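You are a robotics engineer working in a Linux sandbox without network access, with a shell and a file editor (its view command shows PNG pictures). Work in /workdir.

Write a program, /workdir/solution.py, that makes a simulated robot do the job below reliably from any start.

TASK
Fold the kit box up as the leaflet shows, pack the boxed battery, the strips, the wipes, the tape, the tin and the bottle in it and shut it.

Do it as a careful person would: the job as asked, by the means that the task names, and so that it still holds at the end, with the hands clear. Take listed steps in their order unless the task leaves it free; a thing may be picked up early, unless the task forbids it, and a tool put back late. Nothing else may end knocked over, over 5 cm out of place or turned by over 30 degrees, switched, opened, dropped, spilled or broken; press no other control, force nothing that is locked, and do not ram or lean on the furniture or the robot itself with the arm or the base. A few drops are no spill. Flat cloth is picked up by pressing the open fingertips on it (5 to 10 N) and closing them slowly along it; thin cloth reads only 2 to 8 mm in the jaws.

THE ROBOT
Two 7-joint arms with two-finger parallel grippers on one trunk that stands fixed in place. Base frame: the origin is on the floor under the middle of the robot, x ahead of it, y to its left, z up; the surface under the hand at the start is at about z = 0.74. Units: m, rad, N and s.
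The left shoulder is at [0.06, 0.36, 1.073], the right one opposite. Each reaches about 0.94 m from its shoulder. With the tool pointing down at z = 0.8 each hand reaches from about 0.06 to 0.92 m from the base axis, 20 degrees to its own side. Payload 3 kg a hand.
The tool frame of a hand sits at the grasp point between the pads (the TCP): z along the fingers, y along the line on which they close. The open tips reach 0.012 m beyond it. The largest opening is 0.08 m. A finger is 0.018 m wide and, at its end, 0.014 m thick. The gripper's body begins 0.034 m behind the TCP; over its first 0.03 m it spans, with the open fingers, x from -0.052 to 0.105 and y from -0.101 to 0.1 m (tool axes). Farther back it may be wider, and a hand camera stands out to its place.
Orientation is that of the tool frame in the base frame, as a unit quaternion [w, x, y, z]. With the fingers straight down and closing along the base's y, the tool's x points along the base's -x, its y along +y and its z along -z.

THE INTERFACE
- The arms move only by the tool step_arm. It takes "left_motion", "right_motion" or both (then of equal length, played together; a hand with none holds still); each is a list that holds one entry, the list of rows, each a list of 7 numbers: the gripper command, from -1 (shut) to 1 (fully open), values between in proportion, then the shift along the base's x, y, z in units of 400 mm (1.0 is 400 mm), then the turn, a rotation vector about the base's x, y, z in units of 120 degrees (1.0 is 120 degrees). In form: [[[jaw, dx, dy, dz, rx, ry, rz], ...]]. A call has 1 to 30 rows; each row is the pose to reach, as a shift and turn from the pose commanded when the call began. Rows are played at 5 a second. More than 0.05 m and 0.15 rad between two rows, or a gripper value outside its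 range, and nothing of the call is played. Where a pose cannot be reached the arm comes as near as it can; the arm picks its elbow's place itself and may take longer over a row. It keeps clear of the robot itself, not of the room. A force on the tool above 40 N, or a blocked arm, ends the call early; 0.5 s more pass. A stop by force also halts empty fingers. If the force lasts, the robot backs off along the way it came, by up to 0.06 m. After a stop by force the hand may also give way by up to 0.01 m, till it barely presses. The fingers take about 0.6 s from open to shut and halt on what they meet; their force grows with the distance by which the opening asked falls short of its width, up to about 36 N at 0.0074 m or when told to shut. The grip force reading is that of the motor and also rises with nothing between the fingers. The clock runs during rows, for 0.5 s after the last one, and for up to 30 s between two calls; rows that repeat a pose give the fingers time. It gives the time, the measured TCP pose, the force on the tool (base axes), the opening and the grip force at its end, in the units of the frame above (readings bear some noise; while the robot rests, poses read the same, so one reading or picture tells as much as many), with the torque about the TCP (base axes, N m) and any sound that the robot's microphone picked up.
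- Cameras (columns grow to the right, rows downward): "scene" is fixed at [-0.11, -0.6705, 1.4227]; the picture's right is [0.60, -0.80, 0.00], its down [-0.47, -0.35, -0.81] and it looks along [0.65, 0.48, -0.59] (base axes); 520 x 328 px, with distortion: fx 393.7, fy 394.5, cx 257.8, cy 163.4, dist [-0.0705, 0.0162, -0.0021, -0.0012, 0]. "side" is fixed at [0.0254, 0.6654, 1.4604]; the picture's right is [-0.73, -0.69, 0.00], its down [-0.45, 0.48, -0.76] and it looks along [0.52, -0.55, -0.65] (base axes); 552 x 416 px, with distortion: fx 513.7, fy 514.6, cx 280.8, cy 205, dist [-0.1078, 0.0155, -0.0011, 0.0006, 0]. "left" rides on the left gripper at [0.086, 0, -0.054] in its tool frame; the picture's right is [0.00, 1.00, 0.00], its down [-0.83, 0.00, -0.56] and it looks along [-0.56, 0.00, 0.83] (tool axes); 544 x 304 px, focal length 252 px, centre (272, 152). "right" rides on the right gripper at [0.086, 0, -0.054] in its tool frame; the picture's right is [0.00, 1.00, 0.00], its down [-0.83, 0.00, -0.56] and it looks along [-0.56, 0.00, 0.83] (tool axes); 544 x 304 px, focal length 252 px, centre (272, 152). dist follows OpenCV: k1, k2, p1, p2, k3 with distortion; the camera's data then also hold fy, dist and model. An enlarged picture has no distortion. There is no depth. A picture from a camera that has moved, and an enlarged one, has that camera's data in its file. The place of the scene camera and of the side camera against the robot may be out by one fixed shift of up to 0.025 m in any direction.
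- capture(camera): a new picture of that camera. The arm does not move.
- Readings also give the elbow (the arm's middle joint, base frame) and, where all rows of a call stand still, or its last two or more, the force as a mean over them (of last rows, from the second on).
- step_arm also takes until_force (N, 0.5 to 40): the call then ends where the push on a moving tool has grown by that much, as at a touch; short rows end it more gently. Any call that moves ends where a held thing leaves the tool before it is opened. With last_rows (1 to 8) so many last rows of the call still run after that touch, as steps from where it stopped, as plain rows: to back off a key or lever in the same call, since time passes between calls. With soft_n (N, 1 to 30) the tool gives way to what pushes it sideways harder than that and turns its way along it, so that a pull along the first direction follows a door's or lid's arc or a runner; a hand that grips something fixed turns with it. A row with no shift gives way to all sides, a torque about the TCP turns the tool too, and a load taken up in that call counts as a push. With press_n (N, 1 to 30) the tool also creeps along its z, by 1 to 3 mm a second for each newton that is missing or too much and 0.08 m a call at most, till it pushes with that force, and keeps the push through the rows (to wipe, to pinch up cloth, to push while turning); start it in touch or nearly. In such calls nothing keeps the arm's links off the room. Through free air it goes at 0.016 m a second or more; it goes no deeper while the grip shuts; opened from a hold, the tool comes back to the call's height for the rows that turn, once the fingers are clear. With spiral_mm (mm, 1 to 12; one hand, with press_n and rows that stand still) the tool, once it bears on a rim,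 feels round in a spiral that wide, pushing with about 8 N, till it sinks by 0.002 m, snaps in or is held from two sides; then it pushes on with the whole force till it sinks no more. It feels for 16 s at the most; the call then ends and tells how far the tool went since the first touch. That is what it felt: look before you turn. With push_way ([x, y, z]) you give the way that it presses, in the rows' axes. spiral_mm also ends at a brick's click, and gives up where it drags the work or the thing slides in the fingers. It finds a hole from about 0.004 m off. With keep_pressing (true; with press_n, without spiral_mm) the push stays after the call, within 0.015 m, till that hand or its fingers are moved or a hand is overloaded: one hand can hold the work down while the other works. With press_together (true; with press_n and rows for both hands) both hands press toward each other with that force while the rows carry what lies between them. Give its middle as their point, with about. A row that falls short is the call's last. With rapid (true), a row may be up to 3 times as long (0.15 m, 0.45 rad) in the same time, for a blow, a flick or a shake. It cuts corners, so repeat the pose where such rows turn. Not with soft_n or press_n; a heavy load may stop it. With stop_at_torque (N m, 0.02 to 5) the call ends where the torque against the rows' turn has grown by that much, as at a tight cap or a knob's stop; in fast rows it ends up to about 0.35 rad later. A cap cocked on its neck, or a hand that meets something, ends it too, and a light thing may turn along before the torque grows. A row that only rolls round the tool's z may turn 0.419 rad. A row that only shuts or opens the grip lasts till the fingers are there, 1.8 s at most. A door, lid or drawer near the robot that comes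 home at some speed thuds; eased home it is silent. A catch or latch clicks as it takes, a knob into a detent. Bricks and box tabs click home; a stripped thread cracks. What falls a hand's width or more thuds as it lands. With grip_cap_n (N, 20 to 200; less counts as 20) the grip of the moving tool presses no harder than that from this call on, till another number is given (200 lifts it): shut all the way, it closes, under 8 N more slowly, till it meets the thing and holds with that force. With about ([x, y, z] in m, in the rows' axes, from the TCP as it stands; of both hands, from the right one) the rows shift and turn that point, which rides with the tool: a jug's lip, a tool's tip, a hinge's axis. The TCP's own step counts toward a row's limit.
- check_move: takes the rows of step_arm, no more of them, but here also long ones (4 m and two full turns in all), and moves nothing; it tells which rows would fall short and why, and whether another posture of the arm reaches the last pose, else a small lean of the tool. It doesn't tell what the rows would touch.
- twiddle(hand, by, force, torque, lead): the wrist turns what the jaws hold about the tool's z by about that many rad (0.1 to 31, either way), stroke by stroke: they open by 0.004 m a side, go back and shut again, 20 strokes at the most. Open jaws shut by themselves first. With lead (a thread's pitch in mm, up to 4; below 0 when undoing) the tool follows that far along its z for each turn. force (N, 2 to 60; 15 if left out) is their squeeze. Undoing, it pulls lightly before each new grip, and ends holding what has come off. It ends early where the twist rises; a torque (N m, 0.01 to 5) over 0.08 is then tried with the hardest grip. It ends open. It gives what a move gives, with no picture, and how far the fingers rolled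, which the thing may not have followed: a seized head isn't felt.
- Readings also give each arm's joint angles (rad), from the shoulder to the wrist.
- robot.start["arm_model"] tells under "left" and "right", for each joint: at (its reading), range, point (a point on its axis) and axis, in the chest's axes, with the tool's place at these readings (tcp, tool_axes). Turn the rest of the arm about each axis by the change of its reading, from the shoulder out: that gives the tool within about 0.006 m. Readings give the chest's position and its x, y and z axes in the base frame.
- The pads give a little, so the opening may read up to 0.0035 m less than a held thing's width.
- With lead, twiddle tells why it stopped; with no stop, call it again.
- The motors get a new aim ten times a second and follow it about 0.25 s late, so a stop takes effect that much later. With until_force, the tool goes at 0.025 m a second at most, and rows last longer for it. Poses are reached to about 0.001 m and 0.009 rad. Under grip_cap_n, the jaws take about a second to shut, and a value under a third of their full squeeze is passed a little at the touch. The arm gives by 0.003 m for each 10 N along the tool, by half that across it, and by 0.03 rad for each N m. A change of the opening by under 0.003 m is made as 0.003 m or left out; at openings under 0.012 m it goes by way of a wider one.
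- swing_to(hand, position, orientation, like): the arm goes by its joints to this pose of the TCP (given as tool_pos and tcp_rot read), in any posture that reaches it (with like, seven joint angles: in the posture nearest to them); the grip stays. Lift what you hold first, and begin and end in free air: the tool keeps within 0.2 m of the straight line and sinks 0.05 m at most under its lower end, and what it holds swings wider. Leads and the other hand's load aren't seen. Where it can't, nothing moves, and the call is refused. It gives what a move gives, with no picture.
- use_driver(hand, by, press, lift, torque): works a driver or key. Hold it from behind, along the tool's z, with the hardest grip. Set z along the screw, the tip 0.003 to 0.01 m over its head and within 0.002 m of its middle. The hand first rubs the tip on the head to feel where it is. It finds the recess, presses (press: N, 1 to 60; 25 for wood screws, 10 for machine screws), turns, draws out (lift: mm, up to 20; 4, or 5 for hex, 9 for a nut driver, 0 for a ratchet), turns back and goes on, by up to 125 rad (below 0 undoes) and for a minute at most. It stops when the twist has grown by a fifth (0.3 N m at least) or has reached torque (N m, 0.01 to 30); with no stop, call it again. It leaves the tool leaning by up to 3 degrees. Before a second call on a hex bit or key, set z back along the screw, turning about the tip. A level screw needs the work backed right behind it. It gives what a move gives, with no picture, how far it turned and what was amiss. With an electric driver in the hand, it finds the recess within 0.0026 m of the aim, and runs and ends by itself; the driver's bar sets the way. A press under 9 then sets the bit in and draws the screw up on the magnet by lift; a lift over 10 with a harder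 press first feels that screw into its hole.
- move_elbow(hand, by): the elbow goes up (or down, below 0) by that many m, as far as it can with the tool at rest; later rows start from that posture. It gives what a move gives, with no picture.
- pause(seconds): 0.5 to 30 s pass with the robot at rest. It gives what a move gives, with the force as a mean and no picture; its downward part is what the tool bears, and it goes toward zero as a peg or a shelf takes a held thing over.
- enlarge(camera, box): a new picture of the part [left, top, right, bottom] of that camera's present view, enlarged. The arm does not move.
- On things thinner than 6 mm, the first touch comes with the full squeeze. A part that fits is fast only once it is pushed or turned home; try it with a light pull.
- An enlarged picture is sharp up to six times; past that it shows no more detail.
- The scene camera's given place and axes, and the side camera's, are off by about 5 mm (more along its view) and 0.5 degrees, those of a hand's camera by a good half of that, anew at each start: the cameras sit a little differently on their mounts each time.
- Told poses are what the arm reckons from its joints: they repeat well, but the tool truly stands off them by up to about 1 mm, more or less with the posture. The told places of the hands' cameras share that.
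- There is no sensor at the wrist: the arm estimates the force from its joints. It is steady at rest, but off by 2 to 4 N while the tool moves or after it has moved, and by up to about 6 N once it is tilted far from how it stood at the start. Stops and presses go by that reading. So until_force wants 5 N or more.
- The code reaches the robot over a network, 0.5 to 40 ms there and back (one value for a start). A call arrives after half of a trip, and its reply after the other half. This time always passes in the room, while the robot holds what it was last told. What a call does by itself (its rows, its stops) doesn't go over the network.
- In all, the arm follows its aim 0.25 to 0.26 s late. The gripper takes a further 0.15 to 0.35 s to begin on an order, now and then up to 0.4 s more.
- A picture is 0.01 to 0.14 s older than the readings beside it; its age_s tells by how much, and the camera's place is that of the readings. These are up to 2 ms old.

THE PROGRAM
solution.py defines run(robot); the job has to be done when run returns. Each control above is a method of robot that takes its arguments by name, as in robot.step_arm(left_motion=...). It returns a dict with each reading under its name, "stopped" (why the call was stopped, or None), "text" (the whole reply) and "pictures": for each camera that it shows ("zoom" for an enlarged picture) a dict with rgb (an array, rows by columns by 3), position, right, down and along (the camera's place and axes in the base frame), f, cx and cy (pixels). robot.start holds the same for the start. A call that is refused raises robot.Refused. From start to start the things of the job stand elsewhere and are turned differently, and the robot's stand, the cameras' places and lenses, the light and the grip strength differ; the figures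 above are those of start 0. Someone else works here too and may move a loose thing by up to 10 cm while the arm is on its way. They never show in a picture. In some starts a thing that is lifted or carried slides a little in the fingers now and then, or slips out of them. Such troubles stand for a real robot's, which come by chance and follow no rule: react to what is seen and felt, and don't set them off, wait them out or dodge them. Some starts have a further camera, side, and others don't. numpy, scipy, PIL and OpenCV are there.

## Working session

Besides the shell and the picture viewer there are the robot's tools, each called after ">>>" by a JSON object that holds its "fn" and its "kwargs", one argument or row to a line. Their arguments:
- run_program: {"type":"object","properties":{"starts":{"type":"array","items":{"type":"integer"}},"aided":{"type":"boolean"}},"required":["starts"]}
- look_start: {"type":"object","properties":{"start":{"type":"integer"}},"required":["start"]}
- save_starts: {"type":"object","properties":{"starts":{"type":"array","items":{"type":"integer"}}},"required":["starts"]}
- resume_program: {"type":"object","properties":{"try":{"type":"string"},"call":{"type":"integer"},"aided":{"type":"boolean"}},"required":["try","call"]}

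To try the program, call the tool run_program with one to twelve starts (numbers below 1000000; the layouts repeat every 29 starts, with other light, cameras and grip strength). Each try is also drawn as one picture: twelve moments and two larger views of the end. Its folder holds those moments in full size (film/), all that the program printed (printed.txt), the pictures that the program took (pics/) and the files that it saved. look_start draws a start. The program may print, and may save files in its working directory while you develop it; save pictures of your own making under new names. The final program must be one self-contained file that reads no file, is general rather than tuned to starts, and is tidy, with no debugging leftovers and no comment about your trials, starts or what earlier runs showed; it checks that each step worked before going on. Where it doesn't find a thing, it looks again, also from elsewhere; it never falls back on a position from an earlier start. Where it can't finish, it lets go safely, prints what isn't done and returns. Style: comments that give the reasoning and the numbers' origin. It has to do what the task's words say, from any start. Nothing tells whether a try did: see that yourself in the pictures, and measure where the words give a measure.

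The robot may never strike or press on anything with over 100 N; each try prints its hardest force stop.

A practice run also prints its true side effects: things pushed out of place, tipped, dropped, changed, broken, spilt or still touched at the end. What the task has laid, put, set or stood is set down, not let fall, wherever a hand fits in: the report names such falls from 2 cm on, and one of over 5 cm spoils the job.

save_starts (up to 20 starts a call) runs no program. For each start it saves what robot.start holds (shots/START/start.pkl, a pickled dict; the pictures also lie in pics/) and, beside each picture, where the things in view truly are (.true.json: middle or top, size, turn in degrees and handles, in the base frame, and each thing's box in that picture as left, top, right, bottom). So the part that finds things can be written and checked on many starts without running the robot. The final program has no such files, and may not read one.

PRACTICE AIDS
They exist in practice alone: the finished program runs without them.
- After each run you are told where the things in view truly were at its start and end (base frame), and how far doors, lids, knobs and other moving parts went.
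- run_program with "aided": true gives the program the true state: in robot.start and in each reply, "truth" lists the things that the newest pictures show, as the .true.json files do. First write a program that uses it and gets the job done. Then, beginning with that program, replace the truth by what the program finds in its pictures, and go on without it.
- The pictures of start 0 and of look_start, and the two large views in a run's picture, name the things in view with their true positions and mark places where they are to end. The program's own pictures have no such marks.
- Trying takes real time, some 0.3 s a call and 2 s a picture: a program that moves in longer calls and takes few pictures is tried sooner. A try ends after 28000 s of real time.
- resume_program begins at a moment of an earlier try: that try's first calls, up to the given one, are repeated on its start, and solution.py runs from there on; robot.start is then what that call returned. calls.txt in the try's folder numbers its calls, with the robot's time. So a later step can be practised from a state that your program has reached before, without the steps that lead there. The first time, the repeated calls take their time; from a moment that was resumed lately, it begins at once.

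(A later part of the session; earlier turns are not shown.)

```bash
cd /workdir; cat dev/core.py
```

```text
import collections
import contextlib
import itertools
import re

import cv2
import numpy as np
from scipy.spatial.transform import Rotation

DEG = np.pi / 180
UP = np.array([0.0, 0.0, 1.0])
TIP = np.array([0.0, 0.0, 12.0])
WRIST = 207.0
TABLE = 740.0
CARD = 3.0
HANDS = ('left', 'right')
SHOULDERS = {'left': np.array([60.0, 360.0]), 'right': np.array([60.0, -360.0])}


class Upset(Exception):
    """Something is not as expected: the hands let go, look again and repeat the step."""


# ---------------------------------------------------------------- geometry

def sin(a):
    return np.sin(a * DEG)


def cos(a):
    return np.cos(a * DEG)


def wrap(a, period=360):
    return (a + period / 2) % period - period / 2


def heading(a):
    return np.array([cos(a), sin(a), 0.0])


def bearing(way):
    return np.arctan2(way[1], way[0]) / DEG


def turn(axis, degrees):
    return cv2.Rodrigues(np.array(axis, float) * degrees * DEG)[0]


def attitude(camera, lean=0.0, toward=0.0):
    """Fingers down, the camera side facing `camera`; the hand's top then leans `toward` (headings, degrees)."""
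    x = heading(camera)
    return turn(heading(toward + 90), lean) @ np.column_stack([x, np.cross(-UP, x), -UP])


def block(xs, ys, zs):
    return np.array(list(itertools.product(xs, ys, zs)), float)


class Frame:
    """The box's own axes: u toward the robot, v toward the lid, w up from the table."""

    def __init__(self, x, y, yaw, mirror=False):
        self.origin, self.yaw, self.mirror = np.array([x, y, TABLE]), yaw, mirror
        self.axes = turn(UP, yaw) @ np.diag([-1.0 if mirror else 1.0, 1, 1])
        self.flip = np.diag([1, -1.0 if mirror else 1.0, 1])

    def point(self, p):
        return self.origin + np.array(p, float) @ self.axes.T

    def local(self, p):
        return (np.array(p, float) - self.origin) @ self.axes

    def way(self, d):
        return [float(a) for a in self.axes @ np.array(d, float)]

    def pose(self, p, R, part=TIP):
        """The TCP pose that puts the tool's point `part` at p."""
        return self.point(np.array(p, float) - R @ np.array(part, float)), self.axes @ R @ self.flip

    def unpose(self, pose, part=TIP):
        R = self.axes.T @ pose[1] @ self.flip
        return self.local(pose[0]) + R @ np.array(part, float), R


# ---------------------------------------------------------------- the hands

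def hand_blocks(opening):
    """The hand as blocks (x range, y range, lowest z) in tool axes: fingers, their roots, body, plug box, camera, wrist."""
    gap = opening / 2
    fingers = [(-9, 9, *sorted((s * gap, s * (gap + thick))), z) for s in (1, -1) for thick, z in ((14, 12), (27, -14))]
    return np.array(fingers + [(-31, 31, -101, 101, -34), (-54, -30, -16, 16, -47), (30, 105, -16, 16, -50), (-55, 55, -55, 55, -115)])


def hand_corners(p, R):
    """Points on the lower edges of the hand whose fingertips are at p."""
    corners = [block((x0, x1), np.linspace(y0, y1, 2 + int((y1 - y0) / 60)), (z,)) for x0, x1, y0, y1, z in hand_blocks(0)]
    return (np.vstack(corners) - TIP) @ R.T + p


def gap_to(points, pose, blocks):
    """How far the points stay from the blocks, which go on upward because the hand comes from above."""
    q = ((points - pose[0]) @ pose[1])[:, None]
    x0, x1, y0, y1, z = blocks.T
    return np.maximum.reduce([x0 - q[..., 0], q[..., 0] - x1, y0 - q[..., 1], q[..., 1] - y1, q[..., 2] - z]).min(initial=500)


def tool_pose(reading, hand):
    w, x, y, z = reading[hand + '_tcp_rot']
    return np.array(reading[hand + '_tool_pos']) * 1000, Rotation.from_quat([x, y, z, w]).as_matrix()


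def wrist_roll(hand, pose):
    """The last joint's angle for this pose, counted from the middle of its range, which goes 164 degrees either way."""
    return wrap(bearing(pose[1][:, 0]) - bearing(pose[0][:2] - SHOULDERS[hand]) - (135 if hand == 'left' else 225))


def stretch(hand, pose):
    """How far the wrist is from the shoulder's axis, and how near it may come before the elbow is folded right up."""
    wrist = pose[0] - WRIST * pose[1][:, 2]
    # Folded up, the arm keeps joint 6 200 mm from the shoulder, and the hand's axis lies 88 mm beyond that joint.
    return np.linalg.norm(wrist[:2] - SHOULDERS[hand]), 88 + np.sqrt(max(204 ** 2 - (wrist[2] - 1073) ** 2, 135 ** 2))


def eased(hand, p, R, margin):
    """The pose, leaning away from the shoulder about the fingertips if it is too near for the arm."""
    reach, least = stretch(hand, (p, R))
    lean = turn(heading(bearing(p[:2] - SHOULDERS[hand]) + 90), np.clip(least + margin - reach, 0, 110) / (WRIST + TIP[2]) / DEG)
    return p + R @ TIP - lean @ R @ TIP, lean @ R


def robot_parts(reading):
    """Convex bodies around the fingers, hands and wrists, to be left out of the pictures."""
    parts = []
    for hand in HANDS:
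        (p, R), gap = tool_pose(reading, hand), reading[hand + '_opening'] * 500
        own = [np.vstack([block((-9, 9), (s * gap, s * (gap + 14)), (low,)), block((-9, 9), (s * gap, s * (gap + thick)), (high,))])
               for s in (1, -1) for low, high, thick in ((12, -9, 14), (-6, -36, 27))]
        own += [block((-54, 31), (-102, 102), (-36, -115)), block((-50, 50), (-50, 50), (-115, -260))]
        parts += [corners @ R.T + p for corners in own]
    return parts


class Arms:
    """Plays poses (base frame; position, rotation and perhaps an opening) and keeps track of what was commanded."""

    def __init__(self, robot):
        self.robot, self.last = robot, robot.start
        self.aim = {hand: self.pose(hand) for hand in HANDS}
        self.jaw = {hand: self.opening(hand) for hand in HANDS}
        self.unsure, self.clicks, self.cramped = set(), 0, 0

    def pose(self, hand):
        return tool_pose(self.last, hand)

    def opening(self, hand):
        return self.last[hand + '_opening'] * 1000

    def force(self, hand):
        return np.array(self.last[hand + '_wrist_force'], float)

    def holds(self, hand):
        """Fingers that have lost their load read no force until they meet."""
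        return self.opening(hand) > 10 and self.last[hand + '_finger_force'] > 6

    def route(self, hand, poses, opening=None, step=40.0, twist=8.0, margin=0):
        """Rows through the poses, at most `step` mm and `twist` degrees apart."""
        (p0, R0), rows, jaw = self.aim[hand], [], self.jaw[hand] if opening is None else opening
        rolled = (self.last[hand + '_joint angles'][6] / DEG + 45) * (1 if hand == 'left' else -1)
        for p, R, *more in poses:
            jaw = more[0] if more else jaw
            # A roll may have to go the long way round, to stay within the last joint's range.
            roll = wrap(bearing(R[:, 0]) - bearing(R0[:, 0]))
            if abs(roll) > 30:
                roll += 360 * round((wrist_roll(hand, (p, R)) - rolled - roll) / 360)
            rolled += roll
            tilt = Rotation.from_matrix(turn(UP, -roll) @ R @ R0.T).as_rotvec() / DEG
            n = int(max(1, np.ceil(np.linalg.norm(p - p0) / step), np.ceil(np.hypot(roll, np.linalg.norm(tilt)) / twist)))
            for n in (n, 2 * n, 4 * n):
                way = [eased(hand, p0 + (p - p0) * k, turn(UP, roll * k) @ turn(tilt, k) @ R0, margin + self.cramped) for k in np.arange(n + 1) / n]
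                if all(np.trace(a[1].T @ b[1]) > 1 + 2 * cos(8.4) for a, b in zip(way, way[1:])):
                    break
            # The first lean for a greater margin takes rows of its own.
            first = Rotation.from_matrix(way[0][1] @ R0.T).as_rotvec() / DEG * (not rows)
            m = int(np.linalg.norm(first) / 8 + 0.99)
            rows += [(p0 + (way[0][0] - p0) * k, turn(first, k) @ R0, jaw) for k in np.arange(1, m + 1) / max(m, 1)]
            rows += [(*pose, jaw) for pose in way[1:]]
            p0, R0 = p, R
        return rows

    def play(self, routes, may_stop=False, carrying=False, **options):
        """Plays each hand's rows. A stop is an upset, unless it may stop: then the answer tells whether it got through."""
        n, done, slips = max(map(len, routes.values())), 0, 0
        routes = {hand: rows + rows[-1:] * (n - len(rows)) for hand, rows in routes.items()}
        while done < n:
            end, motions = min(n, done + 30), {}
            for hand, rows in routes.items():
                p0, R0 = self.aim[hand]
                motions[hand] = np.array([[np.clip(jaw / 40 - 1, -1, 1), *(p - p0) / 400,
                                           *Rotation.from_matrix(R @ R0.T).as_rotvec() / (120 * DEG)] for p, R, jaw in rows[done:end]])
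                end = min([end, *done + np.flatnonzero(abs(motions[hand][:, 1:]).max(1) > 0.99)])
            self.last = self.robot.step_arm(**{hand + '_motion': [rows[:end - done].tolist()] for hand, rows in motions.items()}, **options)
            self.clicks += sum(line.count('click') for line in self.last['text'].splitlines() if line.startswith('heard'))
            why = self.last['stopped'] or ('out of reach' if 'out of reach' in self.last['text'] else None)
            if re.search(r'4[\d, ]* at its end', self.last['text']):
                # The elbow is folded right up, in a posture that needs more room than most.
                self.cramped = min(self.cramped + 10, 40)
            for hand, rows in routes.items():
                p, R, self.jaw[hand] = rows[end - 1]
                if 'press_n' in options:
                    # The press has crept along its way; the aim lies 1 mm beyond the tool for each 4 N.
                    way = np.array(options['push_way'])
                    p = p + way * (way @ (self.pose(hand)[0] - p) - 0.25 * way @ self.force(hand))
                self.aim[hand] = self.pose(hand) if why else (p, R)
                if why or 'press_n' in options:
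                    self.unsure.add(hand)
            if why and 'left the tool' in why and not carrying and slips < 6:
                # A finger that slides off a panel it pushes reads like a lost load: go on from that row.
                row = re.search(r'row (\d+)', why)
                end, slips = done + (int(row.group(1)) - 1 if row else 0), slips + 1
            elif why and (why == 'out of reach' or not may_stop):
                raise Upset(why)
            elif why:
                return False
            done = end
        return True

    def move(self, hand, *poses, opening=None, step=40.0, twist=8.0, free=False, **options):
        through = self.play({hand: self.route(hand, poses or [self.aim[hand]], opening, step, twist)}, **options)
        if free and through:
            self.resync(hand)
        return through

    def press(self, hand, poses, force, way, **options):
        return self.move(hand, *poses, press_n=force, push_way=way, **options)

    def go(self, poses, **options):
        """Moves through free air with one hand or both, and stands still long enough for a sharp picture."""
        self.play({hand: self.route(hand, way + way[-1:] * 2, margin=20) for hand, way in poses.items()}, **options)
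        for hand in poses:
            self.resync(hand)

    def resync(self, hand):
        """In free air the tool stands where it is commanded, which a press or a stop has left unknown."""
        if hand in self.unsure or np.linalg.norm(self.pose(hand)[0] - self.aim[hand][0]) > 1.5:
            self.aim[hand] = self.pose(hand)
            self.unsure.discard(hand)

    def unwind(self, hand):
        """Near the trunk the shoulder's first and third joints wind up against each other, which costs reach later."""
        joints = self.last[hand + '_joint angles']
        if abs(joints[2]) > 1.3:
            with contextlib.suppress(self.robot.Refused):
                self.last = self.robot.swing_to(hand=hand, position=self.last[hand + '_tool_pos'], orientation=self.last[hand + '_tcp_rot'],
                                                like=[0.6, -0.3, 0, joints[3], 0, 1.0, 0.6])
                log('   unwound', hand, np.round(joints, 1), np.round(self.last[hand + '_joint angles'], 1))  # DEV
                self.aim[hand] = self.pose(hand)

    def pause(self, seconds):
        self.last = self.robot.pause(seconds=seconds)
```

```bash
cd /workdir; sed -n 1,330p dev/job.py
```

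```text
# ---------------------------------------------------------------- the job

# Fingertips, attitude and opening of each hand for the first looks. The cameras face three ways, which shows their
# errors on the mounts, and the fingers hide other parts of the table when open than when shut.
SURVEY = (((380, 260, 1140), (180, 12, 0), (380, -300, 1140), (180, 12, 0), 80),
          ((380, 260, 1140), (180, 12, 0), (380, -300, 1140), (180, 12, 0), 0),
          ((520, 170, 1080), (90, 0, 0), (520, -230, 1080), (270, 0, 0), 0),
          ((720, 300, 1090), (20, 15, 200), (720, -350, 1090), (340, 15, 160), 80))
SECOND_LOOK = (((620, 380, 1090), (180, 10, 0), (620, -430, 1090), (180, 10, 0), 80),
               ((480, 420, 1060), (90, 20, 270), (480, -480, 1060), (270, 20, 90), 80),
               ((780, 330, 1090), (90, 10, 270), (780, -380, 1090), (270, 10, 90), 80))
# Where each item goes (u, v, heading of its length): one layer, with 6 mm around it and the fingers as it is set
# down in this order, and clear of where the wings and the flap come in.
SLOTS = {'battery': (-40, -26, 0), 'strips': (-5, 40, 90), 'wipes': (50, 5, 0),
         'tape': (53, -47, 90), 'tin': (54, 54, 90), 'bottle': (-60, 40, 90)}
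# The fingertips take an item 7 mm above its foot, which puts the pads on the middle of its sides.
GRIP_HEIGHT = 7.0
Grasp = collections.namedtuple('Grasp', 'cost hand R width opening plain')


def on_chain(front, top, inner, r):
    """The point on the inner wall's outside that lies r from its crease, with the three creases at these angles."""
    def along(a):
        return np.array([0, -cos(a), sin(a)])
    slope = front + top + inner
    return [0, -89, 1.5] + 50 * along(front) + 7 * along(front + top) + r * along(slope) + 1.5 * along(slope - 90)


class Job:
    """F is the hand at the box's front wall, B the one at its lid. Places are in the box's axes unless said otherwise."""

    def __init__(self, robot):
        self.robot, self.arms = robot, Arms(robot)
        self.mounts = {hand: np.zeros(6) for hand in HANDS}
        self.folds, self.items, self.held, self.dropped, self.done = {}, {}, {}, set(), []
        self.attempt, self.misses, self.holding = 0, [], np.zeros(3)

    # ------------------------------------------------------------ looking

    def view(self, hand):
        picture = self.robot.capture(camera=hand)['pictures'][hand]
        keep(self, picture, hand)  # DEV
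        return View(picture, hand, self.mounts[hand], robot_parts(self.arms.last))

    def look_round(self, stations):
        views = []
        for left, left_attitude, right, right_attitude, opening in stations:
            ways = {}
            for hand, p, angles in (('left', left, left_attitude), ('right', right, right_attitude)):
                q, Q = self.arms.aim[hand]
                # Each new attempt looks from a little elsewhere.
                p = p + heading(100 * self.attempt) * 35 * (self.attempt > 0)
                ways[hand] = [(np.r_[q[:2], max(q[2], 1060)], Q), (p, attitude(*angles), opening)]
            self.arms.go(ways)
            views += [self.view(hand) for hand in HANDS]
        return views

    def survey(self):
        """Finds the blank, and by its known outline the cameras' errors; then the table's edge, the leaflet and the items."""
        views = self.look_round(SURVEY)
        fit = fit_box(views[:4], search_box(views[:4], Frame(500, 0, 0), {}, range(0, 360, 6)), {}, {})
        mounts = {hand: np.zeros(6) for hand in HANDS}
        fit = fit_box(views, fit.place, {}, {}, mounts, (8, 4, 3, 3))
        log('survey', fit.share, mounts)  # DEV
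        if fit.share < 0.85:
            raise Upset('the blank is not seen at one place in all the pictures')
        mirror = abs(wrap(fit.place.yaw)) < 90
        self.mounts, self.box = mounts, Frame(*fit.place.origin[:2], fit.place.yaw, mirror)
        self.F, self.B = HANDS[::-1] if mirror else HANDS
        self.edge, self.leaflet = find_table_edge(views, self.box), find_leaflet(views, self.box)
        if self.leaflet is None:
            raise Upset('the leaflet is not seen')
        self.find_items(views, ITEMS)
        if len(self.items) < len(ITEMS):
            views += self.look_round(SECOND_LOOK)
            self.find_items(views, ITEMS)
        self.clutter = find_clutter(views, self.box, self.leaflet, self.edge, self.items)
        # Between the outermost things that lie on it, there is surely table.
        ys = [spot.middle[1] for spot in self.items.values()] + list(self.box.point([(0, -190, 0), (0, 300, 0)])[:, 1])
        self.span = min(ys) - 10, max(ys) + 10
        log('edge', np.round(self.edge, 2), 'leaflet', self.leaflet.middle.round(), 'clutter', len(self.clutter) // 3, {n: s.middle[:2].round().tolist() for n, s in self.items.items()})  # DEV
        # A close look tells a camera's shift on its mount from its turn.
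        self.arms.go({hand: [(np.array([480.0, y, 1060]), attitude(180))] for hand, y in zip(HANDS, (250, -250))})
        self.hover({self.F: ((40, -110), attitude(0), 0), self.B: ((40, 230), attitude(0), 0)})
        views, mounts = views[:8] + [self.view(hand) for hand in HANDS], dict(mounts)
        fit = fit_box(views, self.box, {}, {}, mounts, (6, 4, 3))
        log('survey', fit.share, mounts)  # DEV
        if fit.share > 0.93:
            self.mounts, self.box = mounts, fit.place

    def find_items(self, views, names, radius=np.inf):
        """Notes where the pictures show these items; answers with those that they don't show."""
        missing = []
        for name in names:
            def possible(p):
                near = name not in self.items or np.linalg.norm(p - self.items[name].middle) < radius
                # Only in the box may a thing lie above the table's level.
                borne = p[2] < TABLE + 12 or (abs(self.box.local(p)[:2] - (0, 90)) < (115, 190)).all()
                return near and borne and self.on_table(self.box.local(p)) > -10 and self.leaflet.gap(p) > 10
            spot = agree(views, name, TABLE + np.arange(0, 70 if name in self.dropped else 1, 5), possible)
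            if spot:
                low = TABLE + ITEMS[name][2] / 2 + CARD * (abs(self.box.local(spot.middle)[:2]) < (106, 89)).all()
                self.items[name] = spot._replace(middle=np.r_[spot.middle[:2], max(spot.middle[2], low)])
            else:
                missing.append(name)
        return missing

    def loose(self):
        return {name: spot for name, spot in self.items.items() if name not in self.done}

    def stand_back(self):
        """Both hands go up to where their cameras, between them, see all of the box."""
        ways = {}
        for hand, v in ((self.F, -110), (self.B, 230)):
            p, R = self.tip(hand)
            ways[hand] = [self.box.pose([p[0], p[1], max(p[2], self.top() + 40)], R), self.box.pose([100, v, 260], attitude(0, 12, 180)) + (0,)]
        self.arms.go(ways)
        for hand in HANDS:
            self.arms.unwind(hand)

    def inspect(self, *guesses):
        """Measures the box's place and folds. Each guess names folds that may have changed, and what they may be now."""
        self.stand_back()
        views, unsure = [self.view(hand) for hand in HANDS], {name for guess in guesses for name in guess}
        slack = {**dict.fromkeys(self.folds, 1.5), **dict.fromkeys(unsure, 30)}
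        for far in (False, True):
            fits, place = [], self.box
            for guess in guesses or ({},):
                folds = {**self.folds, **guess}
                for span in (40, 10) if far else ():
                    place = search_box(views, place, folds, place.yaw + np.linspace(-span, span, 17))
                fits.append(fit_box(views, place, folds, slack))
            fit = min(fits, key=lambda f: f.misfit)
            seen(self, 'inspect', fit, views)  # DEV
            if fit.share > 0.8 and fit.unsure < 1.5:
                self.box = fit.place
                self.folds.update({name: fit.folds[name] for name in unsure})
                self.find_items(views, self.loose(), 130)
                return views
        raise Upset('the box is not seen as it should be')

    def check(self, *hands):
        """A look from where the hands are now, to be sure that the box still lies there, and to the millimetre."""
        views = [self.view(hand) for hand in hands or HANDS]
        fit = fit_box(views, self.box, self.folds, {name: 1 for name in self.folds}, reaches=(12, 6, 4, 3), off=3)
        seen(self, 'check', fit, views)  # DEV
        if fit.share < 0.55:
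            raise Upset('the box has moved')
        self.box = fit.place
        return views

    # ------------------------------------------------------------ simple moves

    def tip(self, hand, part=TIP):
        return self.box.unpose(self.arms.aim[hand], part)

    def top(self):
        """The height of the box's highest point, with the walls' 53 mm as the least."""
        return max(53, box_points(self.box, self.folds)[:, 2].max() - TABLE)

    def lift(self, hand, height=90):
        p, R = self.tip(hand)
        self.arms.move(hand, self.box.pose([p[0], p[1], max(p[2], height)], R), free=True)

    def hover(self, goals, height=None):
        """Brings each hand over its goal (place, attitude, opening), by way of a height that clears the box."""
        ways, height = {}, height or self.top() + 37
        for hand, (p, R, opening) in goals.items():
            q, Q = self.tip(hand)
            ways[hand] = [self.box.pose([q[0], q[1], max(q[2], height)], Q), self.box.pose([p[0], p[1], height], R) + (opening,)]
        self.arms.go(ways)

    def descend(self, hand, p, R, part=TIP):
        """At 90 mm/s, so that meeting something unforeseen ends in a moderate force."""
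        self.arms.move(hand, self.box.pose(p, R, part), step=18, free=True)

    def touch(self, hand, p, R, part=TIP, deeper=3.0):
        """Feels down for the card at p and answers with its height. The force reading may jump as a move begins."""
        for _ in range(3):
            through = self.arms.move(hand, self.box.pose(p - UP * deeper, R, part), step=1.5, until_force=7, may_stop=True)
            height = self.box.unpose(self.arms.pose(hand), part)[0][2]
            if through or height < p[2] + 1.5:
                break
        if abs(height - p[2]) > 3:
            raise Upset('the card is not felt where it should be')
        self.arms.aim[hand] = self.box.pose([p[0], p[1], height], R, part)
        return height

    def bear(self, hand):
        """Presses with the holding force and goes on doing so. The arm's give adds a sideways push, which is corrected."""
        arms = self.arms
        for share in (0, 1, 1):
            p, R = arms.aim[hand]
            # Sideways, the force changes by 2 to 3 N for each mm.
            shift = share * np.clip((arms.force(hand) + self.holding) * [1, 1, 0] / 3, -5, 5)
            arms.press(hand, [(p + shift, R)] * 3, -self.holding[2], [0, 0, -1], keep_pressing=True, may_stop=True)

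    def hold_for(self, holder, u, v, R, force, hand, p, Q, opening=0):
        """One hand pins the card to the table with its shut fingers, while the other waits over its work at p."""
        self.hover({holder: ((u, v), R, 0), hand: (p, Q, opening)})
        self.check()
        self.hover({holder: ((u, v), R, 0)})
        spot = np.array([u, v, CARD + (block((-9, 9), (-13, 13), (0,)) @ R[2]).max()])
        self.descend(holder, spot + UP * 5, R)
        self.touch(holder, spot, R)
        # The table's friction alone would not bear the work's push, so the holder also pushes toward the other hand.
        toward = heading(90 * round(bearing(np.array(p[:2]) - (u, v)) / 90))
        self.holding = force * (self.box.axes @ toward / 5 - UP)
        self.bear(holder)
        show(self, 'holding', holder)  # DEV
        self.check(hand)

    # ------------------------------------------------------------ folding

    def meet_edge(self, hand, holder, edge, out, R, part, push):
        """Sets the side of the shut fingers against a flat panel's edge, hard enough to lift it by friction."""
        arms, at, o = self.arms, self.box.pose, heading(out)
        # The arm's height is unsure by 1 mm and the card is 3 mm thick, so its top is felt first, where table bears it.
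        overhang = self.on_table(edge) < -15
        gauge = edge - o * (-12 if overhang else 9 + np.clip(4 - self.on_table(edge), 0, 20))
        # The hand goes across low down, where its wrist passes under the other arm.
        p, Q = self.tip(hand, part)
        arms.go({hand: [at([p[0], p[1], 30], Q, part), at(gauge + UP * 30, R, part)]})
        self.descend(hand, gauge + UP * 7, R, part)
        top = 0 if overhang else self.touch(hand, gauge + UP * CARD, R, part)
        arms.move(hand, at(gauge + UP * (top + 3), R, part), at(edge + o * 5 + UP * (top + 3), R, part), step=8)
        arms.move(hand, *[at(edge + o * 5 + UP * (top - d), R, part) for d in (0, 1, 1.6, 2.2)], may_stop=True)
        show(self, f'down {top:.1f}', hand)  # DEV
        if arms.force(holder)[2] < -0.5 * self.holding[2]:
            self.bear(holder)
        arms.move(hand, at(edge - o * 0.5 + UP * (top - 2.2), R, part), step=2, may_stop=True)
        # The press overshoots by a share of what is missing, so it is built up in steps.
        for force in np.linspace(8, push, 2 + (push > 15)):
            arms.press(hand, [arms.aim[hand]] * 4, force, self.box.way(-o))
        show(self, 'preload', hand, holder)  # DEV
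        return top - 2.2

    def on_table(self, p):
        x, y, _ = self.box.point(p)
        return x - self.edge[0] - self.edge[1] * y

    def fold_panel(self, name, hand, holder, crease, aside, length, camera, angle, lean=0):
        """Lifts a flat panel by its edge and pushes it over to `angle`; held there for 6 s, it stays at 0.6 of that.

        The hard pushes go through `crease`, in line with the holder, or they would spin the box. The last part is
        done `aside` from there, where the two hands can pass each other.
        """
        arms, at, out = self.arms, self.box.pose, PANELS[name][2]
        crease, o, R, way = np.r_[crease, 0.0], heading(out), attitude(camera), self.box.way(-heading(out))
        part, now = TIP + np.array([9, 13, 0]) * np.round(R.T @ -o), self.folds.get(name, 0)

        def rise(p, a, start):
            return at(p + UP * length * (sin(a) - sin(start)) - o * length * (cos(start) - cos(a)), R, part)

        if now < 9:
            # The crease takes up to 6.5 N at the edge, and friction gives half of the push. That carries the edge to
            # 32 degrees, from where it springs back to 12 mm above the table: enough for the finger's side.
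            push = 22 if name == 'flap' else 16 if name == 'near wing' else 20
            low = self.meet_edge(hand, holder, crease + o * length, out, R, part, push)
            p = self.tip(hand, part)[0]
            arms.press(hand, [rise(p, a, 0) for a in [*np.arange(1, 10, 1.25), *range(10, 33, 2)] + [32] * 6], push, way)
            show(self, 'lifted', hand)  # DEV
            q = self.box.unpose(arms.pose(hand), part)[0]
            give = (q - crease) @ o - np.sqrt(max(length ** 2 - (q[2] - low) ** 2, 0))
            if abs(give) > 14:
                raise Upset(f'the {name} did not come up')
            crease, now = crease + o * (give + 1), 12
            clear = crease + o * (length + 7) + UP * (q[2] + 8)
            arms.move(hand, at(q + o * 3 + UP * 8, R, part), at(clear, R, part), at(clear + aside, R, part), step=20, free=True)
        else:
            self.hover({hand: (crease + aside + o * (length * cos(min(now, 85)) + 22), R, 0)}, 60)
        crease = crease + aside
        p = crease + o * (length * cos(min(now, 85)) + 3.5) + UP * max(2.5, length * sin(now) - 12)
        arms.move(hand, at(p + o * 3, R, part), at(p, R, part), step=15, may_stop=True)
        if now < 50:
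            arms.press(hand, [rise(p, a, now) for a in [now] * 5 + [*np.arange(now + 2, 61, 3)]], 10, way)
        show(self, '58', hand)  # DEV
        # Up to the vertical the edge rests on the finger's side; beyond it the finger's corner bears 12 mm from the edge.
        r = length - 12
        arc = [at(crease + o * (length * cos(a) + 1.5) + UP * (length * sin(a) - 11.5), R, part) for a in (68, 76, 84) if a > now - 4]
        over = [at(crease + o * (r * cos(a) + 1.5 * sin(a)) + UP * (1.5 + r * sin(a) - 1.5 * cos(a)),
                   attitude(camera, lean * min(1, (a - 92) / 40), out), part) for a in np.linspace(92, angle, int((angle - 92) / 8) + 1)]
        arms.move(hand, *arc, *over)
        show(self, 'folded', hand)  # DEV
        arms.pause(6)
        arms.move(hand, *over[-2::-2], at(crease + o * 20 + UP * r, R, part), free=True)
        self.folds[name] = 0.58 * angle

    def measure(self, name):
        """A panel that stands upright shows little of its outline and may read too high: it never rests beyond the forecast."""
        forecast = self.folds.get(name, 0)
        # Pushed far over, a side bends its ears back against the flat front and back walls.
        ears = [ear for ear, panel in PANELS.items() if panel[0] == name]
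        self.inspect(*[{name: a, **dict.fromkeys(ears, -10 * (a > 70))} for a in (forecast, 45, 15, 0)])
        if forecast > 70:
            self.folds[name] = min(self.folds[name], forecast)

    def expect(self, name, least):
        self.measure(name)
        if self.folds[name] < least:
            raise Upset(f'the {name} stands at {self.folds[name]:.0f} degrees')

    def fold_side(self, name):
        """A side has to rest upright: if it leans out, its ears stand too high for the inner wall to pass over them."""
        s = 1 if 'near' in name else -1
        # The near side is folded by the hand that it points to, so that the arms don't cross.
        t = -1 if s > 0 and (self.box.axes[1, 0] > 0) ^ (self.F == 'left') ^ (len(self.misses) % 2 == 1) else 1
        hand, holder = (self.F, self.B)[::t]
        if self.folds.get(name, 0) < 72:
            R = attitude(0, 25, 155 * t) if s > 0 else attitude(0, 19, 90)
            self.hold_for(holder, -40 * s, 47 * t, R, 27, hand, (s * 166, -70 * t), attitude(0))
            self.fold_panel(name, hand, holder, (s * 106.5, 34 * t), np.array([0, -104 * t, 0]), 50, 0, 155, 15)
            self.expect(name, 72)

    def fold_ear(self, name):
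        """Pinches an ear and turns it about its crease: a finger's push would bend the side instead."""
        su, sv = 1 if 'near' in name else -1, 1 if 'back' in name else -1
        arms, (hand, holder) = self.arms, (self.B, self.F)[::sv]
        tilt, start = turn([0, 1, 0], su * 3), self.folds.get(name, 0)

        def grip(a, height=31):
            spin = tilt @ turn(UP, su * sv * a)
            return [su * 106.5, sv * 85.7, 1.5] + spin @ [0, sv * 38, height], spin @ R

        def sweep(angles):
            arms.move(hand, *[self.box.pose(*grip(a)) for a in angles])

        # Of the two ways to face the ear, the wrist has room for the whole turn in one.
```

```bash
cd /workdir; sed -n 330,660p dev/job.py
```

```text
        # Of the two ways to face the ear, the wrist has room for the whole turn in one.
        R = attitude(-90 * su * sv)
        if abs(wrist_roll(hand, self.box.pose(*grip(77)))) > 90:
            R = attitude(90 * su * sv)
        if arms.force(holder)[2] > 12 and self.tip(holder)[0][2] < 12:
            self.hover({hand: (*grip(start), 40)}, 75)
            self.check(hand)
        else:
            self.hold_for(holder, 0, -170 if sv > 0 else 215, attitude(0, 10, -90 * sv), 25, hand, *grip(start), 40)
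        self.descend(hand, *grip(start))
        arms.move(hand, opening=0, grip_cap_n=20)
        show(self, 'pinched', hand)  # DEV
        if not 1.2 < arms.opening(hand) < 6:
            raise Upset(f'the {name} is not between the fingers')
        try:
            sweep(np.arange(start + 7, 154, 7.5).tolist() + [154])
        finally:
            spin = tilt.T @ self.box.unpose(arms.pose(hand))[1] @ R.T
            self.folds[name] = max(start, 0.58 * ((su * sv * bearing(spin[:, 0]) + 90) % 360 - 90))
        arms.pause(6)
        pinched = arms.opening(hand) > 1.2
        sweep(np.linspace(154, 90, 9)[1:])
        arms.move(hand, opening=30)
        arms.move(hand, self.box.pose(*grip(90, 80)), free=True)
        show(self, 'ear released', hand)  # DEV
        if not pinched:
            self.folds[name] = start
            raise Upset(f'the {name} slipped from the fingers')

    def raise_front(self):
        """Front wall, wall top and inner wall lie as one chain. Lifted by its end and held, it stays 25 mm up."""
        arms, hand, R, part = self.arms, self.F, attitude(0), TIP - [0, 13, 0]
        self.hold_for(self.B, 0, 20, attitude(0, 10, 90), 25, hand, (0, -200), R)
        at = self.box.pose
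        self.meet_edge(hand, self.B, np.array([0, -194.3, 0]), -90, R, part, 12)
        # A steady push would buckle the 105 mm chain. Bowed by a few mm, it keeps up 10 N by its own spring.
        p = self.tip(hand, part)[0]
        arms.move(hand, *[at(p + [0, 105 - np.sqrt(105 ** 2 - h * h) + np.interp(h, (3, 40, 73), (0, 3, 5)), h], R, part)
                          for h in [1, 2, 3, 4, 6, 8, *range(10, 74, 3)]])
        show(self, 'lifted', hand)  # DEV
        arms.pause(3)
        p = self.tip(hand, part)[0]
        arms.move(hand, at(p + [0, -4, 8], R, part), at([0, -235, p[2] + 8], R, part), step=20, free=True, may_stop=True)

    def roll_front(self):
        """Pushes the front wall up, then the wall top and the inner wall over the ears and down into the tray."""
        arms, hand, rest = self.arms, self.F, self.chain()
        start = sum(rest)

        def pushing(slope, inward=0):
            """The leading finger on the inner wall's outside, when that has turned by `slope` in all."""
            # The crease with the longest lever gives first: the front wall until the ears stop it, then the wall top.
            load = np.clip((slope - start) / 26, 0, 1)
            top, inner = rest[1] + 11 * load, rest[2] + np.interp(slope, (110, 150), (8, 14)) * load
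            # The front wall bends the ears in. Sliding toward the crease, the finger's friction eases that, and beyond
            # 150 degrees it draws the wall back, so that the ears spring out from under the inner wall.
            front = min(slope - top - inner, np.interp(slope, (150, 172), (92, 86)))
            top = min(slope - front - inner, max(79, top))
            p = on_chain(front, top, slope - front - top, np.interp(slope, (92, 150), (42, 34)) if slope > 90 else 48.3)
            if slope <= 90:
                p += [0, inward * np.interp(slope, (start + 15, max(start + 16, 80)), (1, 0)), -np.interp(slope, (30, 70, 90), (14, 12, 6.3))]
                p[2] = max(p[2], 2.5)
            # The hand leans in, so that the finger keeps its lever when the inner wall comes down on the ears.
            lean, opening = np.interp(slope, (135, 173, 208, 222), (0, 25, 42, 45)), np.interp(slope, (98, 125), (0, 50))
            return self.box.pose(p, attitude(0, lean, 90), TIP - [0, opening / 2 + 13, 0]) + (opening,)

        def straddling(inner, outer, w, lean=0):
            return self.box.pose([0, inner, w], attitude(0, lean, 90), TIP - [0, (inner - outer) / 2, 0]) + (inner - outer,)

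        p, R = self.box.unpose(pushing(start)[:2])
        p += 12 * np.array([0, -sin(max(start, 90)), -cos(max(start, 90))])
        self.hold_for(self.B, 0, 260, attitude(0, 12, 90), 15, hand, p, R, pushing(start)[2])
        self.descend(hand, p, R)
        inward = 0
        if start < 60:
            # Friction has to carry the end until the push turns the wall by itself.
            arms.move(hand, pushing(start, -2), step=4)
            arms.press(hand, [arms.aim[hand]] * 5, 7, self.box.way([0, 1, 0]))
            inward = np.clip((arms.aim[hand][0] - pushing(start)[0]) @ self.box.axes[:, 1], -6, 8)
            show(self, f'engaged {inward:.1f}', hand)  # DEV
        slopes = [*np.arange(start, 90, 4), *np.arange(max(start, 94), 222, 4), 222]
        for k in (70, 90, 110, 130, 150):  # DEV
            if [1 for slope in slopes if k - (70 if k == 70 else 20) < slope <= k]:  # DEV
                arms.move(hand, *[pushing(slope, inward) for slope in slopes if k - (70 if k == 70 else 20) < slope <= k], step=8, twist=3)  # DEV
                show(self, f'roll {k}', hand)  # DEV
        #F arms.move(hand, *[pushing(slope, inward) for slope in slopes if slope <= 150], step=8, twist=3)
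        # From here on the push goes down into the table, and the leaning hand needs the holder's room.
        p, R = self.tip(self.B)
        arms.move(self.B, self.box.pose(p + UP * 30, R), self.box.pose(p + [0, 90, 90], R), free=True)
        for k in (168, 186, 204, 222):  # DEV
            arms.move(hand, *[pushing(slope, inward) for slope in slopes if k - 18 < slope <= k], step=8, twist=3)  # DEV
            show(self, f'roll {k}', hand)  # DEV
        #F arms.move(hand, *[pushing(slope) for slope in slopes if slope > 150], step=8, twist=3)
        # The hand rights itself, one finger inside the inner wall and one outside the front wall.
        arms.move(hand, *[straddling(*state) for state in ((-64, -114, 37, 28), (-61, -106, 33, 12), (-60, -94, 29), (-60, -92, 22),
                                                           (-58, -92, 12), (-66, -92, 12))], step=2.5, twist=2.5)
        show(self, 'rolled', hand)  # DEV

    def latch_front(self):
        """With both walls pinched, the palm presses the wall top down and rocks; eased, the two tabs click into their slots."""
        arms, at, hand, R, down = self.arms, self.box.pose, self.F, attitude(0), [0, 0, -1]
        for rock in (2, 2.5, 3, 3):
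            # The tabs drag on the floor for the last 20 degrees. Each time the inner finger rises, its friction eases them.
            for _ in range(3):
                arms.move(hand, *[at([0, -85.7, 12], attitude(0, 4 * a, 90)) for a in (1, 1, -1, -1) * 2 + (0, 0)],
                          opening=8.3, step=4, grip_cap_n=200, may_stop=True)
                show(self, 'squeezing', hand)  # DEV
                if arms.opening(hand) < 12:
                    break
            arms.move(hand, at([0, -85.7, -1], R), step=1.5, may_stop=True)
            show(self, 'down', hand)  # DEV
            arms.press(hand, [at([0, -85.7, -1], attitude(0, rock * a, 90)) for a in (1, 1, -1, -1) * 3 + (0, 0)], 30, down, may_stop=True)
            show(self, 'rocked', hand)  # DEV
            arms.press(hand, [arms.aim[hand]] * 8, 30, down, opening=12, may_stop=True)
            show(self, 'eased', hand)  # DEV
            arms.move(hand, at([0, -85.7, 12], R), step=4, may_stop=True)
            if arms.clicks >= 2:
                break
        arms.move(hand, opening=70)
        self.lift(hand)

    def chain(self):
        return [self.folds.get(name, 0) for name in ('front', 'top', 'inner')]

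    def fold_front(self):
        """Only tabs that are in their slots keep the front wall upright."""
        if on_chain(*self.chain(), 48.3)[2] < 8:
            self.raise_front()
            self.inspect(*GUESSES['front'][-2:], dict(front=0, top=0, inner=0))
            if on_chain(*self.chain(), 48.3)[2] < 8:
                raise Upset('the front wall did not come up')
        if self.chain()[0] < 84:
            self.arms.clicks = 0
            self.roll_front()
        else:
            self.hover({self.F: ((0, -81), attitude(0), 45)})
            self.descend(self.F, [0, -81, 12], attitude(0))
        self.latch_front()
        # The wall top bears on the ears, which draws the sides upright.
        self.folds.update({name: 89 for name in self.folds if 'side' in name and self.arms.clicks})
        self.inspect(*GUESSES['front'])
        if self.arms.clicks < 2 or self.folds['front'] < 84:
            raise Upset('the tabs are not in their slots')
        self.folds.update(GUESSES['front'][0])

    def fold_flap(self):
        """The flap is left short of square, so that it bears on the inner wall: its friction keeps the lid shut."""
        if self.folds.get('flap', 0) < 70:
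            self.hold_for(self.F, 0, 195, attitude(-90, 25, -90), 27, self.B, (0, 350), attitude(90))
            self.fold_panel('flap', self.B, self.F, (0, 307), np.zeros(3), 41, 90, 132)
            self.expect('flap', 70)

    def fold_wing(self, name):
        """The wings are left beyond square, so that they pass inside the side walls."""
        if self.folds.get(name, 0) >= 89:
            return
        if 'near' in name:
            self.hold_for(self.F, -82, 224, attitude(-90, 22, -90), 27, self.B, (156, 248), attitude(90))
            self.fold_panel(name, self.B, self.F, (102, 248), np.array([0, 26, 0]), 41.5, 90, 165)
        else:
            # With the hands' bodies along v, they stay clear of the leaflet.
            self.hold_for(self.F, 78, 224, attitude(-90, 22, -90), 27, self.B, (-153, 276), attitude(0))
            self.fold_panel(name, self.B, self.F, (-102, 248), np.array([0, 26, 0]), 41.5, 0, 165, 20)
        self.expect(name, 89)

    def on_lid(self, back, lid, r, R, edge):
        """The finger's point `edge` on the lid's outside, r from its crease; the lid's end rests on its side while it is low."""
        def along(a):
            return np.array([0, cos(a), sin(a)])
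        slope, low = back + lid, back + lid < 90
        p = [0, 89, 1.5] + 50 * along(back) + (168 if low else r) * along(slope) + 1.5 * along(slope - 90)
        return self.box.pose(p, R, TIP + edge - UP * np.interp(slope, (10, 25), (9, 16)) * low)

    def tuck_back_ears(self):
        """An ear that rests short of square overhangs the back wall's crease and jams it. One finger gets it farther than a pinch."""
        for su in (1, -1):
            def behind(a, off=0, w=30):
                p = [su * 106.5, 85.7, w] + turn(UP, su * a) @ [su * (1.5 + off), 42, 0]
                return self.box.pose(p, attitude(90, np.interp(a, (90, 140), (0, 14)), 90), TIP + [-9, 13 * su, 0])

            p, R = self.box.unpose(behind(88, 8))
            self.hover({self.B: (p, R, 0)})
            self.descend(self.B, p, R)
            angles = np.linspace(88, 158, 10)
            self.arms.move(self.B, *[behind(a) for a in angles])
            show(self, 'tucked ear', self.B, self.F)  # DEV
            self.arms.pause(6)
            self.arms.move(self.B, *[behind(a) for a in angles[-2::-2]], behind(88, 4), behind(88, 4, 70))
            show(self, 'left ear', self.B, self.F)  # DEV
        self.folds.update({'near back ear': 95, 'far back ear': 95})

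    def fold_back(self):
        """Raises the back wall against the ears. The lid's weight takes it down to about 30 degrees again."""
        arms, F, B, flap = self.arms, self.F, self.B, self.folds['flap']

        def grip(a):
            return ([0, 89, 1.5] + turn([1, 0, 0], a) @ [0, 218 + 20 * cos(flap), 20 * sin(flap)],
                    turn([1, 0, 0], flap - 90 + min(a, 52)) @ attitude(0))

        def lifting(slope):
            lid = np.interp(slope, (10, 35, 88, 102), (0, 8, 8, 12))
            return self.on_lid(slope - lid, lid, 152, attitude(90, np.interp(slope, (10, 25, 90), (33, 43, 0)), 90), [-9, 0, 0])

        # The empty tray would tip, so F holds it by the front wall.
        start = self.folds.get('back', 0) + self.folds.get('lid', 0)
        self.hover({F: ((0, -85.7), attitude(0), 40), B: ((50, 160), attitude(0), 0)})
        self.check()
        self.descend(F, [0, -85.7, 30], attitude(0))
        arms.move(F, opening=0, grip_cap_n=20)
        if self.folds['far back ear'] < 95 and start < 20:
            self.tuck_back_ears()
        if start < 14:
            self.hover({B: (*grip(start), 40)})
            self.descend(B, *grip(start))
            arms.move(B, opening=0, grip_cap_n=20)
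            show(self, 'pinched', B, F)  # DEV
            if arms.opening(B) < 1.2:
                raise Upset('the flap is not between the fingers')
            arms.move(B, *[self.box.pose(*grip(a)) for a in np.linspace(start, 63, 21)[1:]])
            arms.pause(6)
            arms.move(B, *[self.box.pose(*grip(a)) for a in range(60, 23, -3)])
            arms.move(B, opening=50)
            p, R = self.tip(B)
            arms.move(B, self.box.pose(p - R[:, 2] * 45, R))
            show(self, 'clear', B)  # DEV
        # The finger has to begin under the lid's end: higher up it would push on the flap and buckle the lid.
        start = max(10, start - 8)
        p, R = self.box.unpose(lifting(start))
        self.hover({B: (p + [0, 30, 0], R, 0)}, 160)
        self.descend(B, p + [0, 30, 0], R)
        show(self, 'under', B); allangles(self)  # DEV
        arms.move(B, *[lifting(slope) for slope in np.linspace(start, 88, 9)], lifting(102), step=10)
        show(self, 'up', B)  # DEV
        arms.pause(2)
        arms.move(B, *[lifting(slope) for slope in (88, 75, 60, 48)], step=20)
        p, R = self.tip(B)
        arms.move(B, self.box.pose(p + [0, 40, 0], R))
        arms.move(F, opening=50)
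        self.folds.update(back=30, lid=3)
        self.inspect(*GUESSES['back'])
        # A back wall that jams halfway rests near 14 degrees, and the lid's crease has given instead.
        if self.folds['back'] + self.folds['lid'] * (self.attempt > 1) < 20:
            raise Upset('the back wall did not come up')

    # ------------------------------------------------------------ making room

    def make_room(self):
        """Slides the box to where the hands reach it and clear the leaflet; items that lie in the way go aside first."""
        to_fold = [name for name in STEPS if name not in self.done]
        for _ in range(6):
            goal, blocked, cost = plan_place(self.box, self.folds, to_fold, self.leaflet, self.edge, self.span, self.loose(), self.misses)
            if to_fold[0] == 'back':
                raised = {**self.folds, 'back': 33}
                blocked += [name for name, spot in self.loose().items() if self.choose_grasp(name, spot, raised).cost > 50]
            log('plan', goal.origin[:2].round(), round(goal.yaw), blocked, round(cost, 1))  # DEV
            if blocked:
                self.put_aside(blocked[0], goal)
            elif goal is not self.box:
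                self.slide(goal)
            else:
                return
            self.inspect()

    def slide(self, goal):
        """Pressing on the blank doesn't drag it, so it is led by the near side wall."""
        arms, hand, R = self.arms, self.B, turn([0, 1, 0], 6) @ attitude(90)
        p = np.array([106.5 + 22 * sin(6), 50, 22])
        self.park(self.F)
        self.hover({hand: (p, R, 50)})
        self.check()
        self.descend(hand, p, R)
        arms.move(hand, opening=0, grip_cap_n=30)
        show(self, 'pinched', hand)  # DEV
        if not 1.2 < arms.opening(hand) < 12:
            raise Upset('the side wall is not between the fingers')
        now = np.r_[self.box.origin[:2], goal.yaw + wrap(self.box.yaw - goal.yaw)]
        places = [Frame(*slide_way(now, np.r_[goal.origin[:2], goal.yaw], k), goal.mirror) for k in np.linspace(0, 1, 7)]
        try:
            arms.move(hand, *[place.pose(p + UP, R) for place in places], step=6, twist=2, carrying=True)
        finally:
            self.box = min(places, key=lambda place: np.linalg.norm(place.pose(p, R)[0] - arms.pose(hand)[0]))
        show(self, 'slid', hand)  # DEV
        arms.move(hand, opening=40)

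    # ------------------------------------------------------------ carrying (base frame)

    def obstacles(self, but, folds=None):
        others = [item_points(name, spot) for name, spot in self.items.items() if name != but]
        return np.vstack([box_points(self.box, folds or self.folds), self.clutter, *others])

    def choose_grasp(self, name, spot, folds=None):
        """The plainest grip that the arm reaches and that keeps the hand off the box, the leaflet and the other things."""
        length, width, height, _ = ITEMS[name]
        p = spot.middle + UP * (GRIP_HEIGHT - height / 2)
        hand = min(HANDS, key=lambda h: np.linalg.norm(p[:2] - SHOULDERS[h]))
        points = self.obstacles(name, folds)
        points = points[np.linalg.norm((points - p)[:, :2], axis=1) < 260]
        # A carton that is gripped askew turns into line as the fingers shut.
        sides = [(a, width, 0) for a in range(0, 360, 15) if name in ROUND]
        sides += [(spot.yaw + a + skew, width, skew) for a in (0, 180) for skew in (0, 16, -16) if name not in ROUND]
        sides += [(spot.yaw + a, length, 0) for a in (90, 270) if name in ('wipes', 'strips')]
        grasps = []
        for (camera, across, skew), lean, spare in itertools.product(sides, (0, 15, -15, 28, -28), (22, 10)):
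            R, opening = attitude(camera, lean, camera), min(across + spare + abs(skew) / 2, 80)
            tcp = p + UP * 9 * abs(sin(lean)) - R @ TIP
            cost = abs(wrap(camera - 180)) / 120 + 3 * (lean != 0) + abs(lean) / 15 + 4 * (across != width) + 5 * (skew != 0) + (spare < 20)
            cost += 60 * (abs(wrist_roll(hand, (tcp, R))) > 160)
            reach, least = stretch(hand, (tcp, R))
            cost += 60 * (not least - 35 < reach < REACH + 5) + max(0, reach - REACH + 20, least - reach) / 4
            if cost < min((g.cost for g in grasps), default=np.inf):
                blocks = hand_blocks(opening)
                gap = min(gap_to(points, (tcp, R), blocks[:4]) + 3, gap_to(points, (tcp, R), blocks[4:]) - 3,
                          self.leaflet.gap(hand_corners(tcp + R @ TIP, R)).min() - 5)
                grasps.append(Grasp(cost + 100 * (gap < 3) + max(0, 14 - gap) / 4, hand, R, across, opening, lean == 0 and across == width))
        return min(grasps, key=lambda g: g.cost)

    def travel(self, hand, p, R, opening=None):
        """Brings the fingertips to p, everywhere as low as is clear: what slips then doesn't fall far."""
        arms, name, (q, Q) = self.arms, self.held.get(hand), self.arms.aim[hand]
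        q, points, opening = q + Q @ TIP, self.obstacles(name), arms.jaw[hand] if opening is None else opening
        blocks = np.vstack([hand_blocks(arms.opening(hand) if name else 80)] + [(-55, 55, -36, 36, 22)] * bool(name))
        corners, line = np.array([q, p]), self.box.local(np.linspace(q, p, 30))
        if name and self.folds.get('back', 0) > 10 and (abs(line[:, :2] - (0, 200)) < (130, 80)).all(1).any():
            # Down the middle of the raised lid, a thing that slips slides between the ears into the tray.
            corners = np.array([q, *[self.box.point([0, np.clip(v, 100, 300), 0]) for v in line[[0, -1], 1]], p])
        gone = np.r_[0, np.cumsum(np.linalg.norm(np.diff(corners[:, :2], axis=0), axis=1) + 1e-6)]
        turns = [Q] + [row[1] for row in arms.route(hand, [(p - R @ TIP, R)], step=25 * np.linalg.norm(p - q) / gone[-1] + 1)]
        tips = np.column_stack([np.interp(np.linspace(0, gone[-1], len(turns)), gone, along) for along in corners.T])
        for tip, T in zip(tips, turns):
            for tip[2] in TABLE + np.arange(45 if name else 70, 330, 8):
                if gap_to(points, (tip - T @ TIP, T), blocks) > 8 and self.leaflet.gap(hand_corners(tip, T)).min() > 8:
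```

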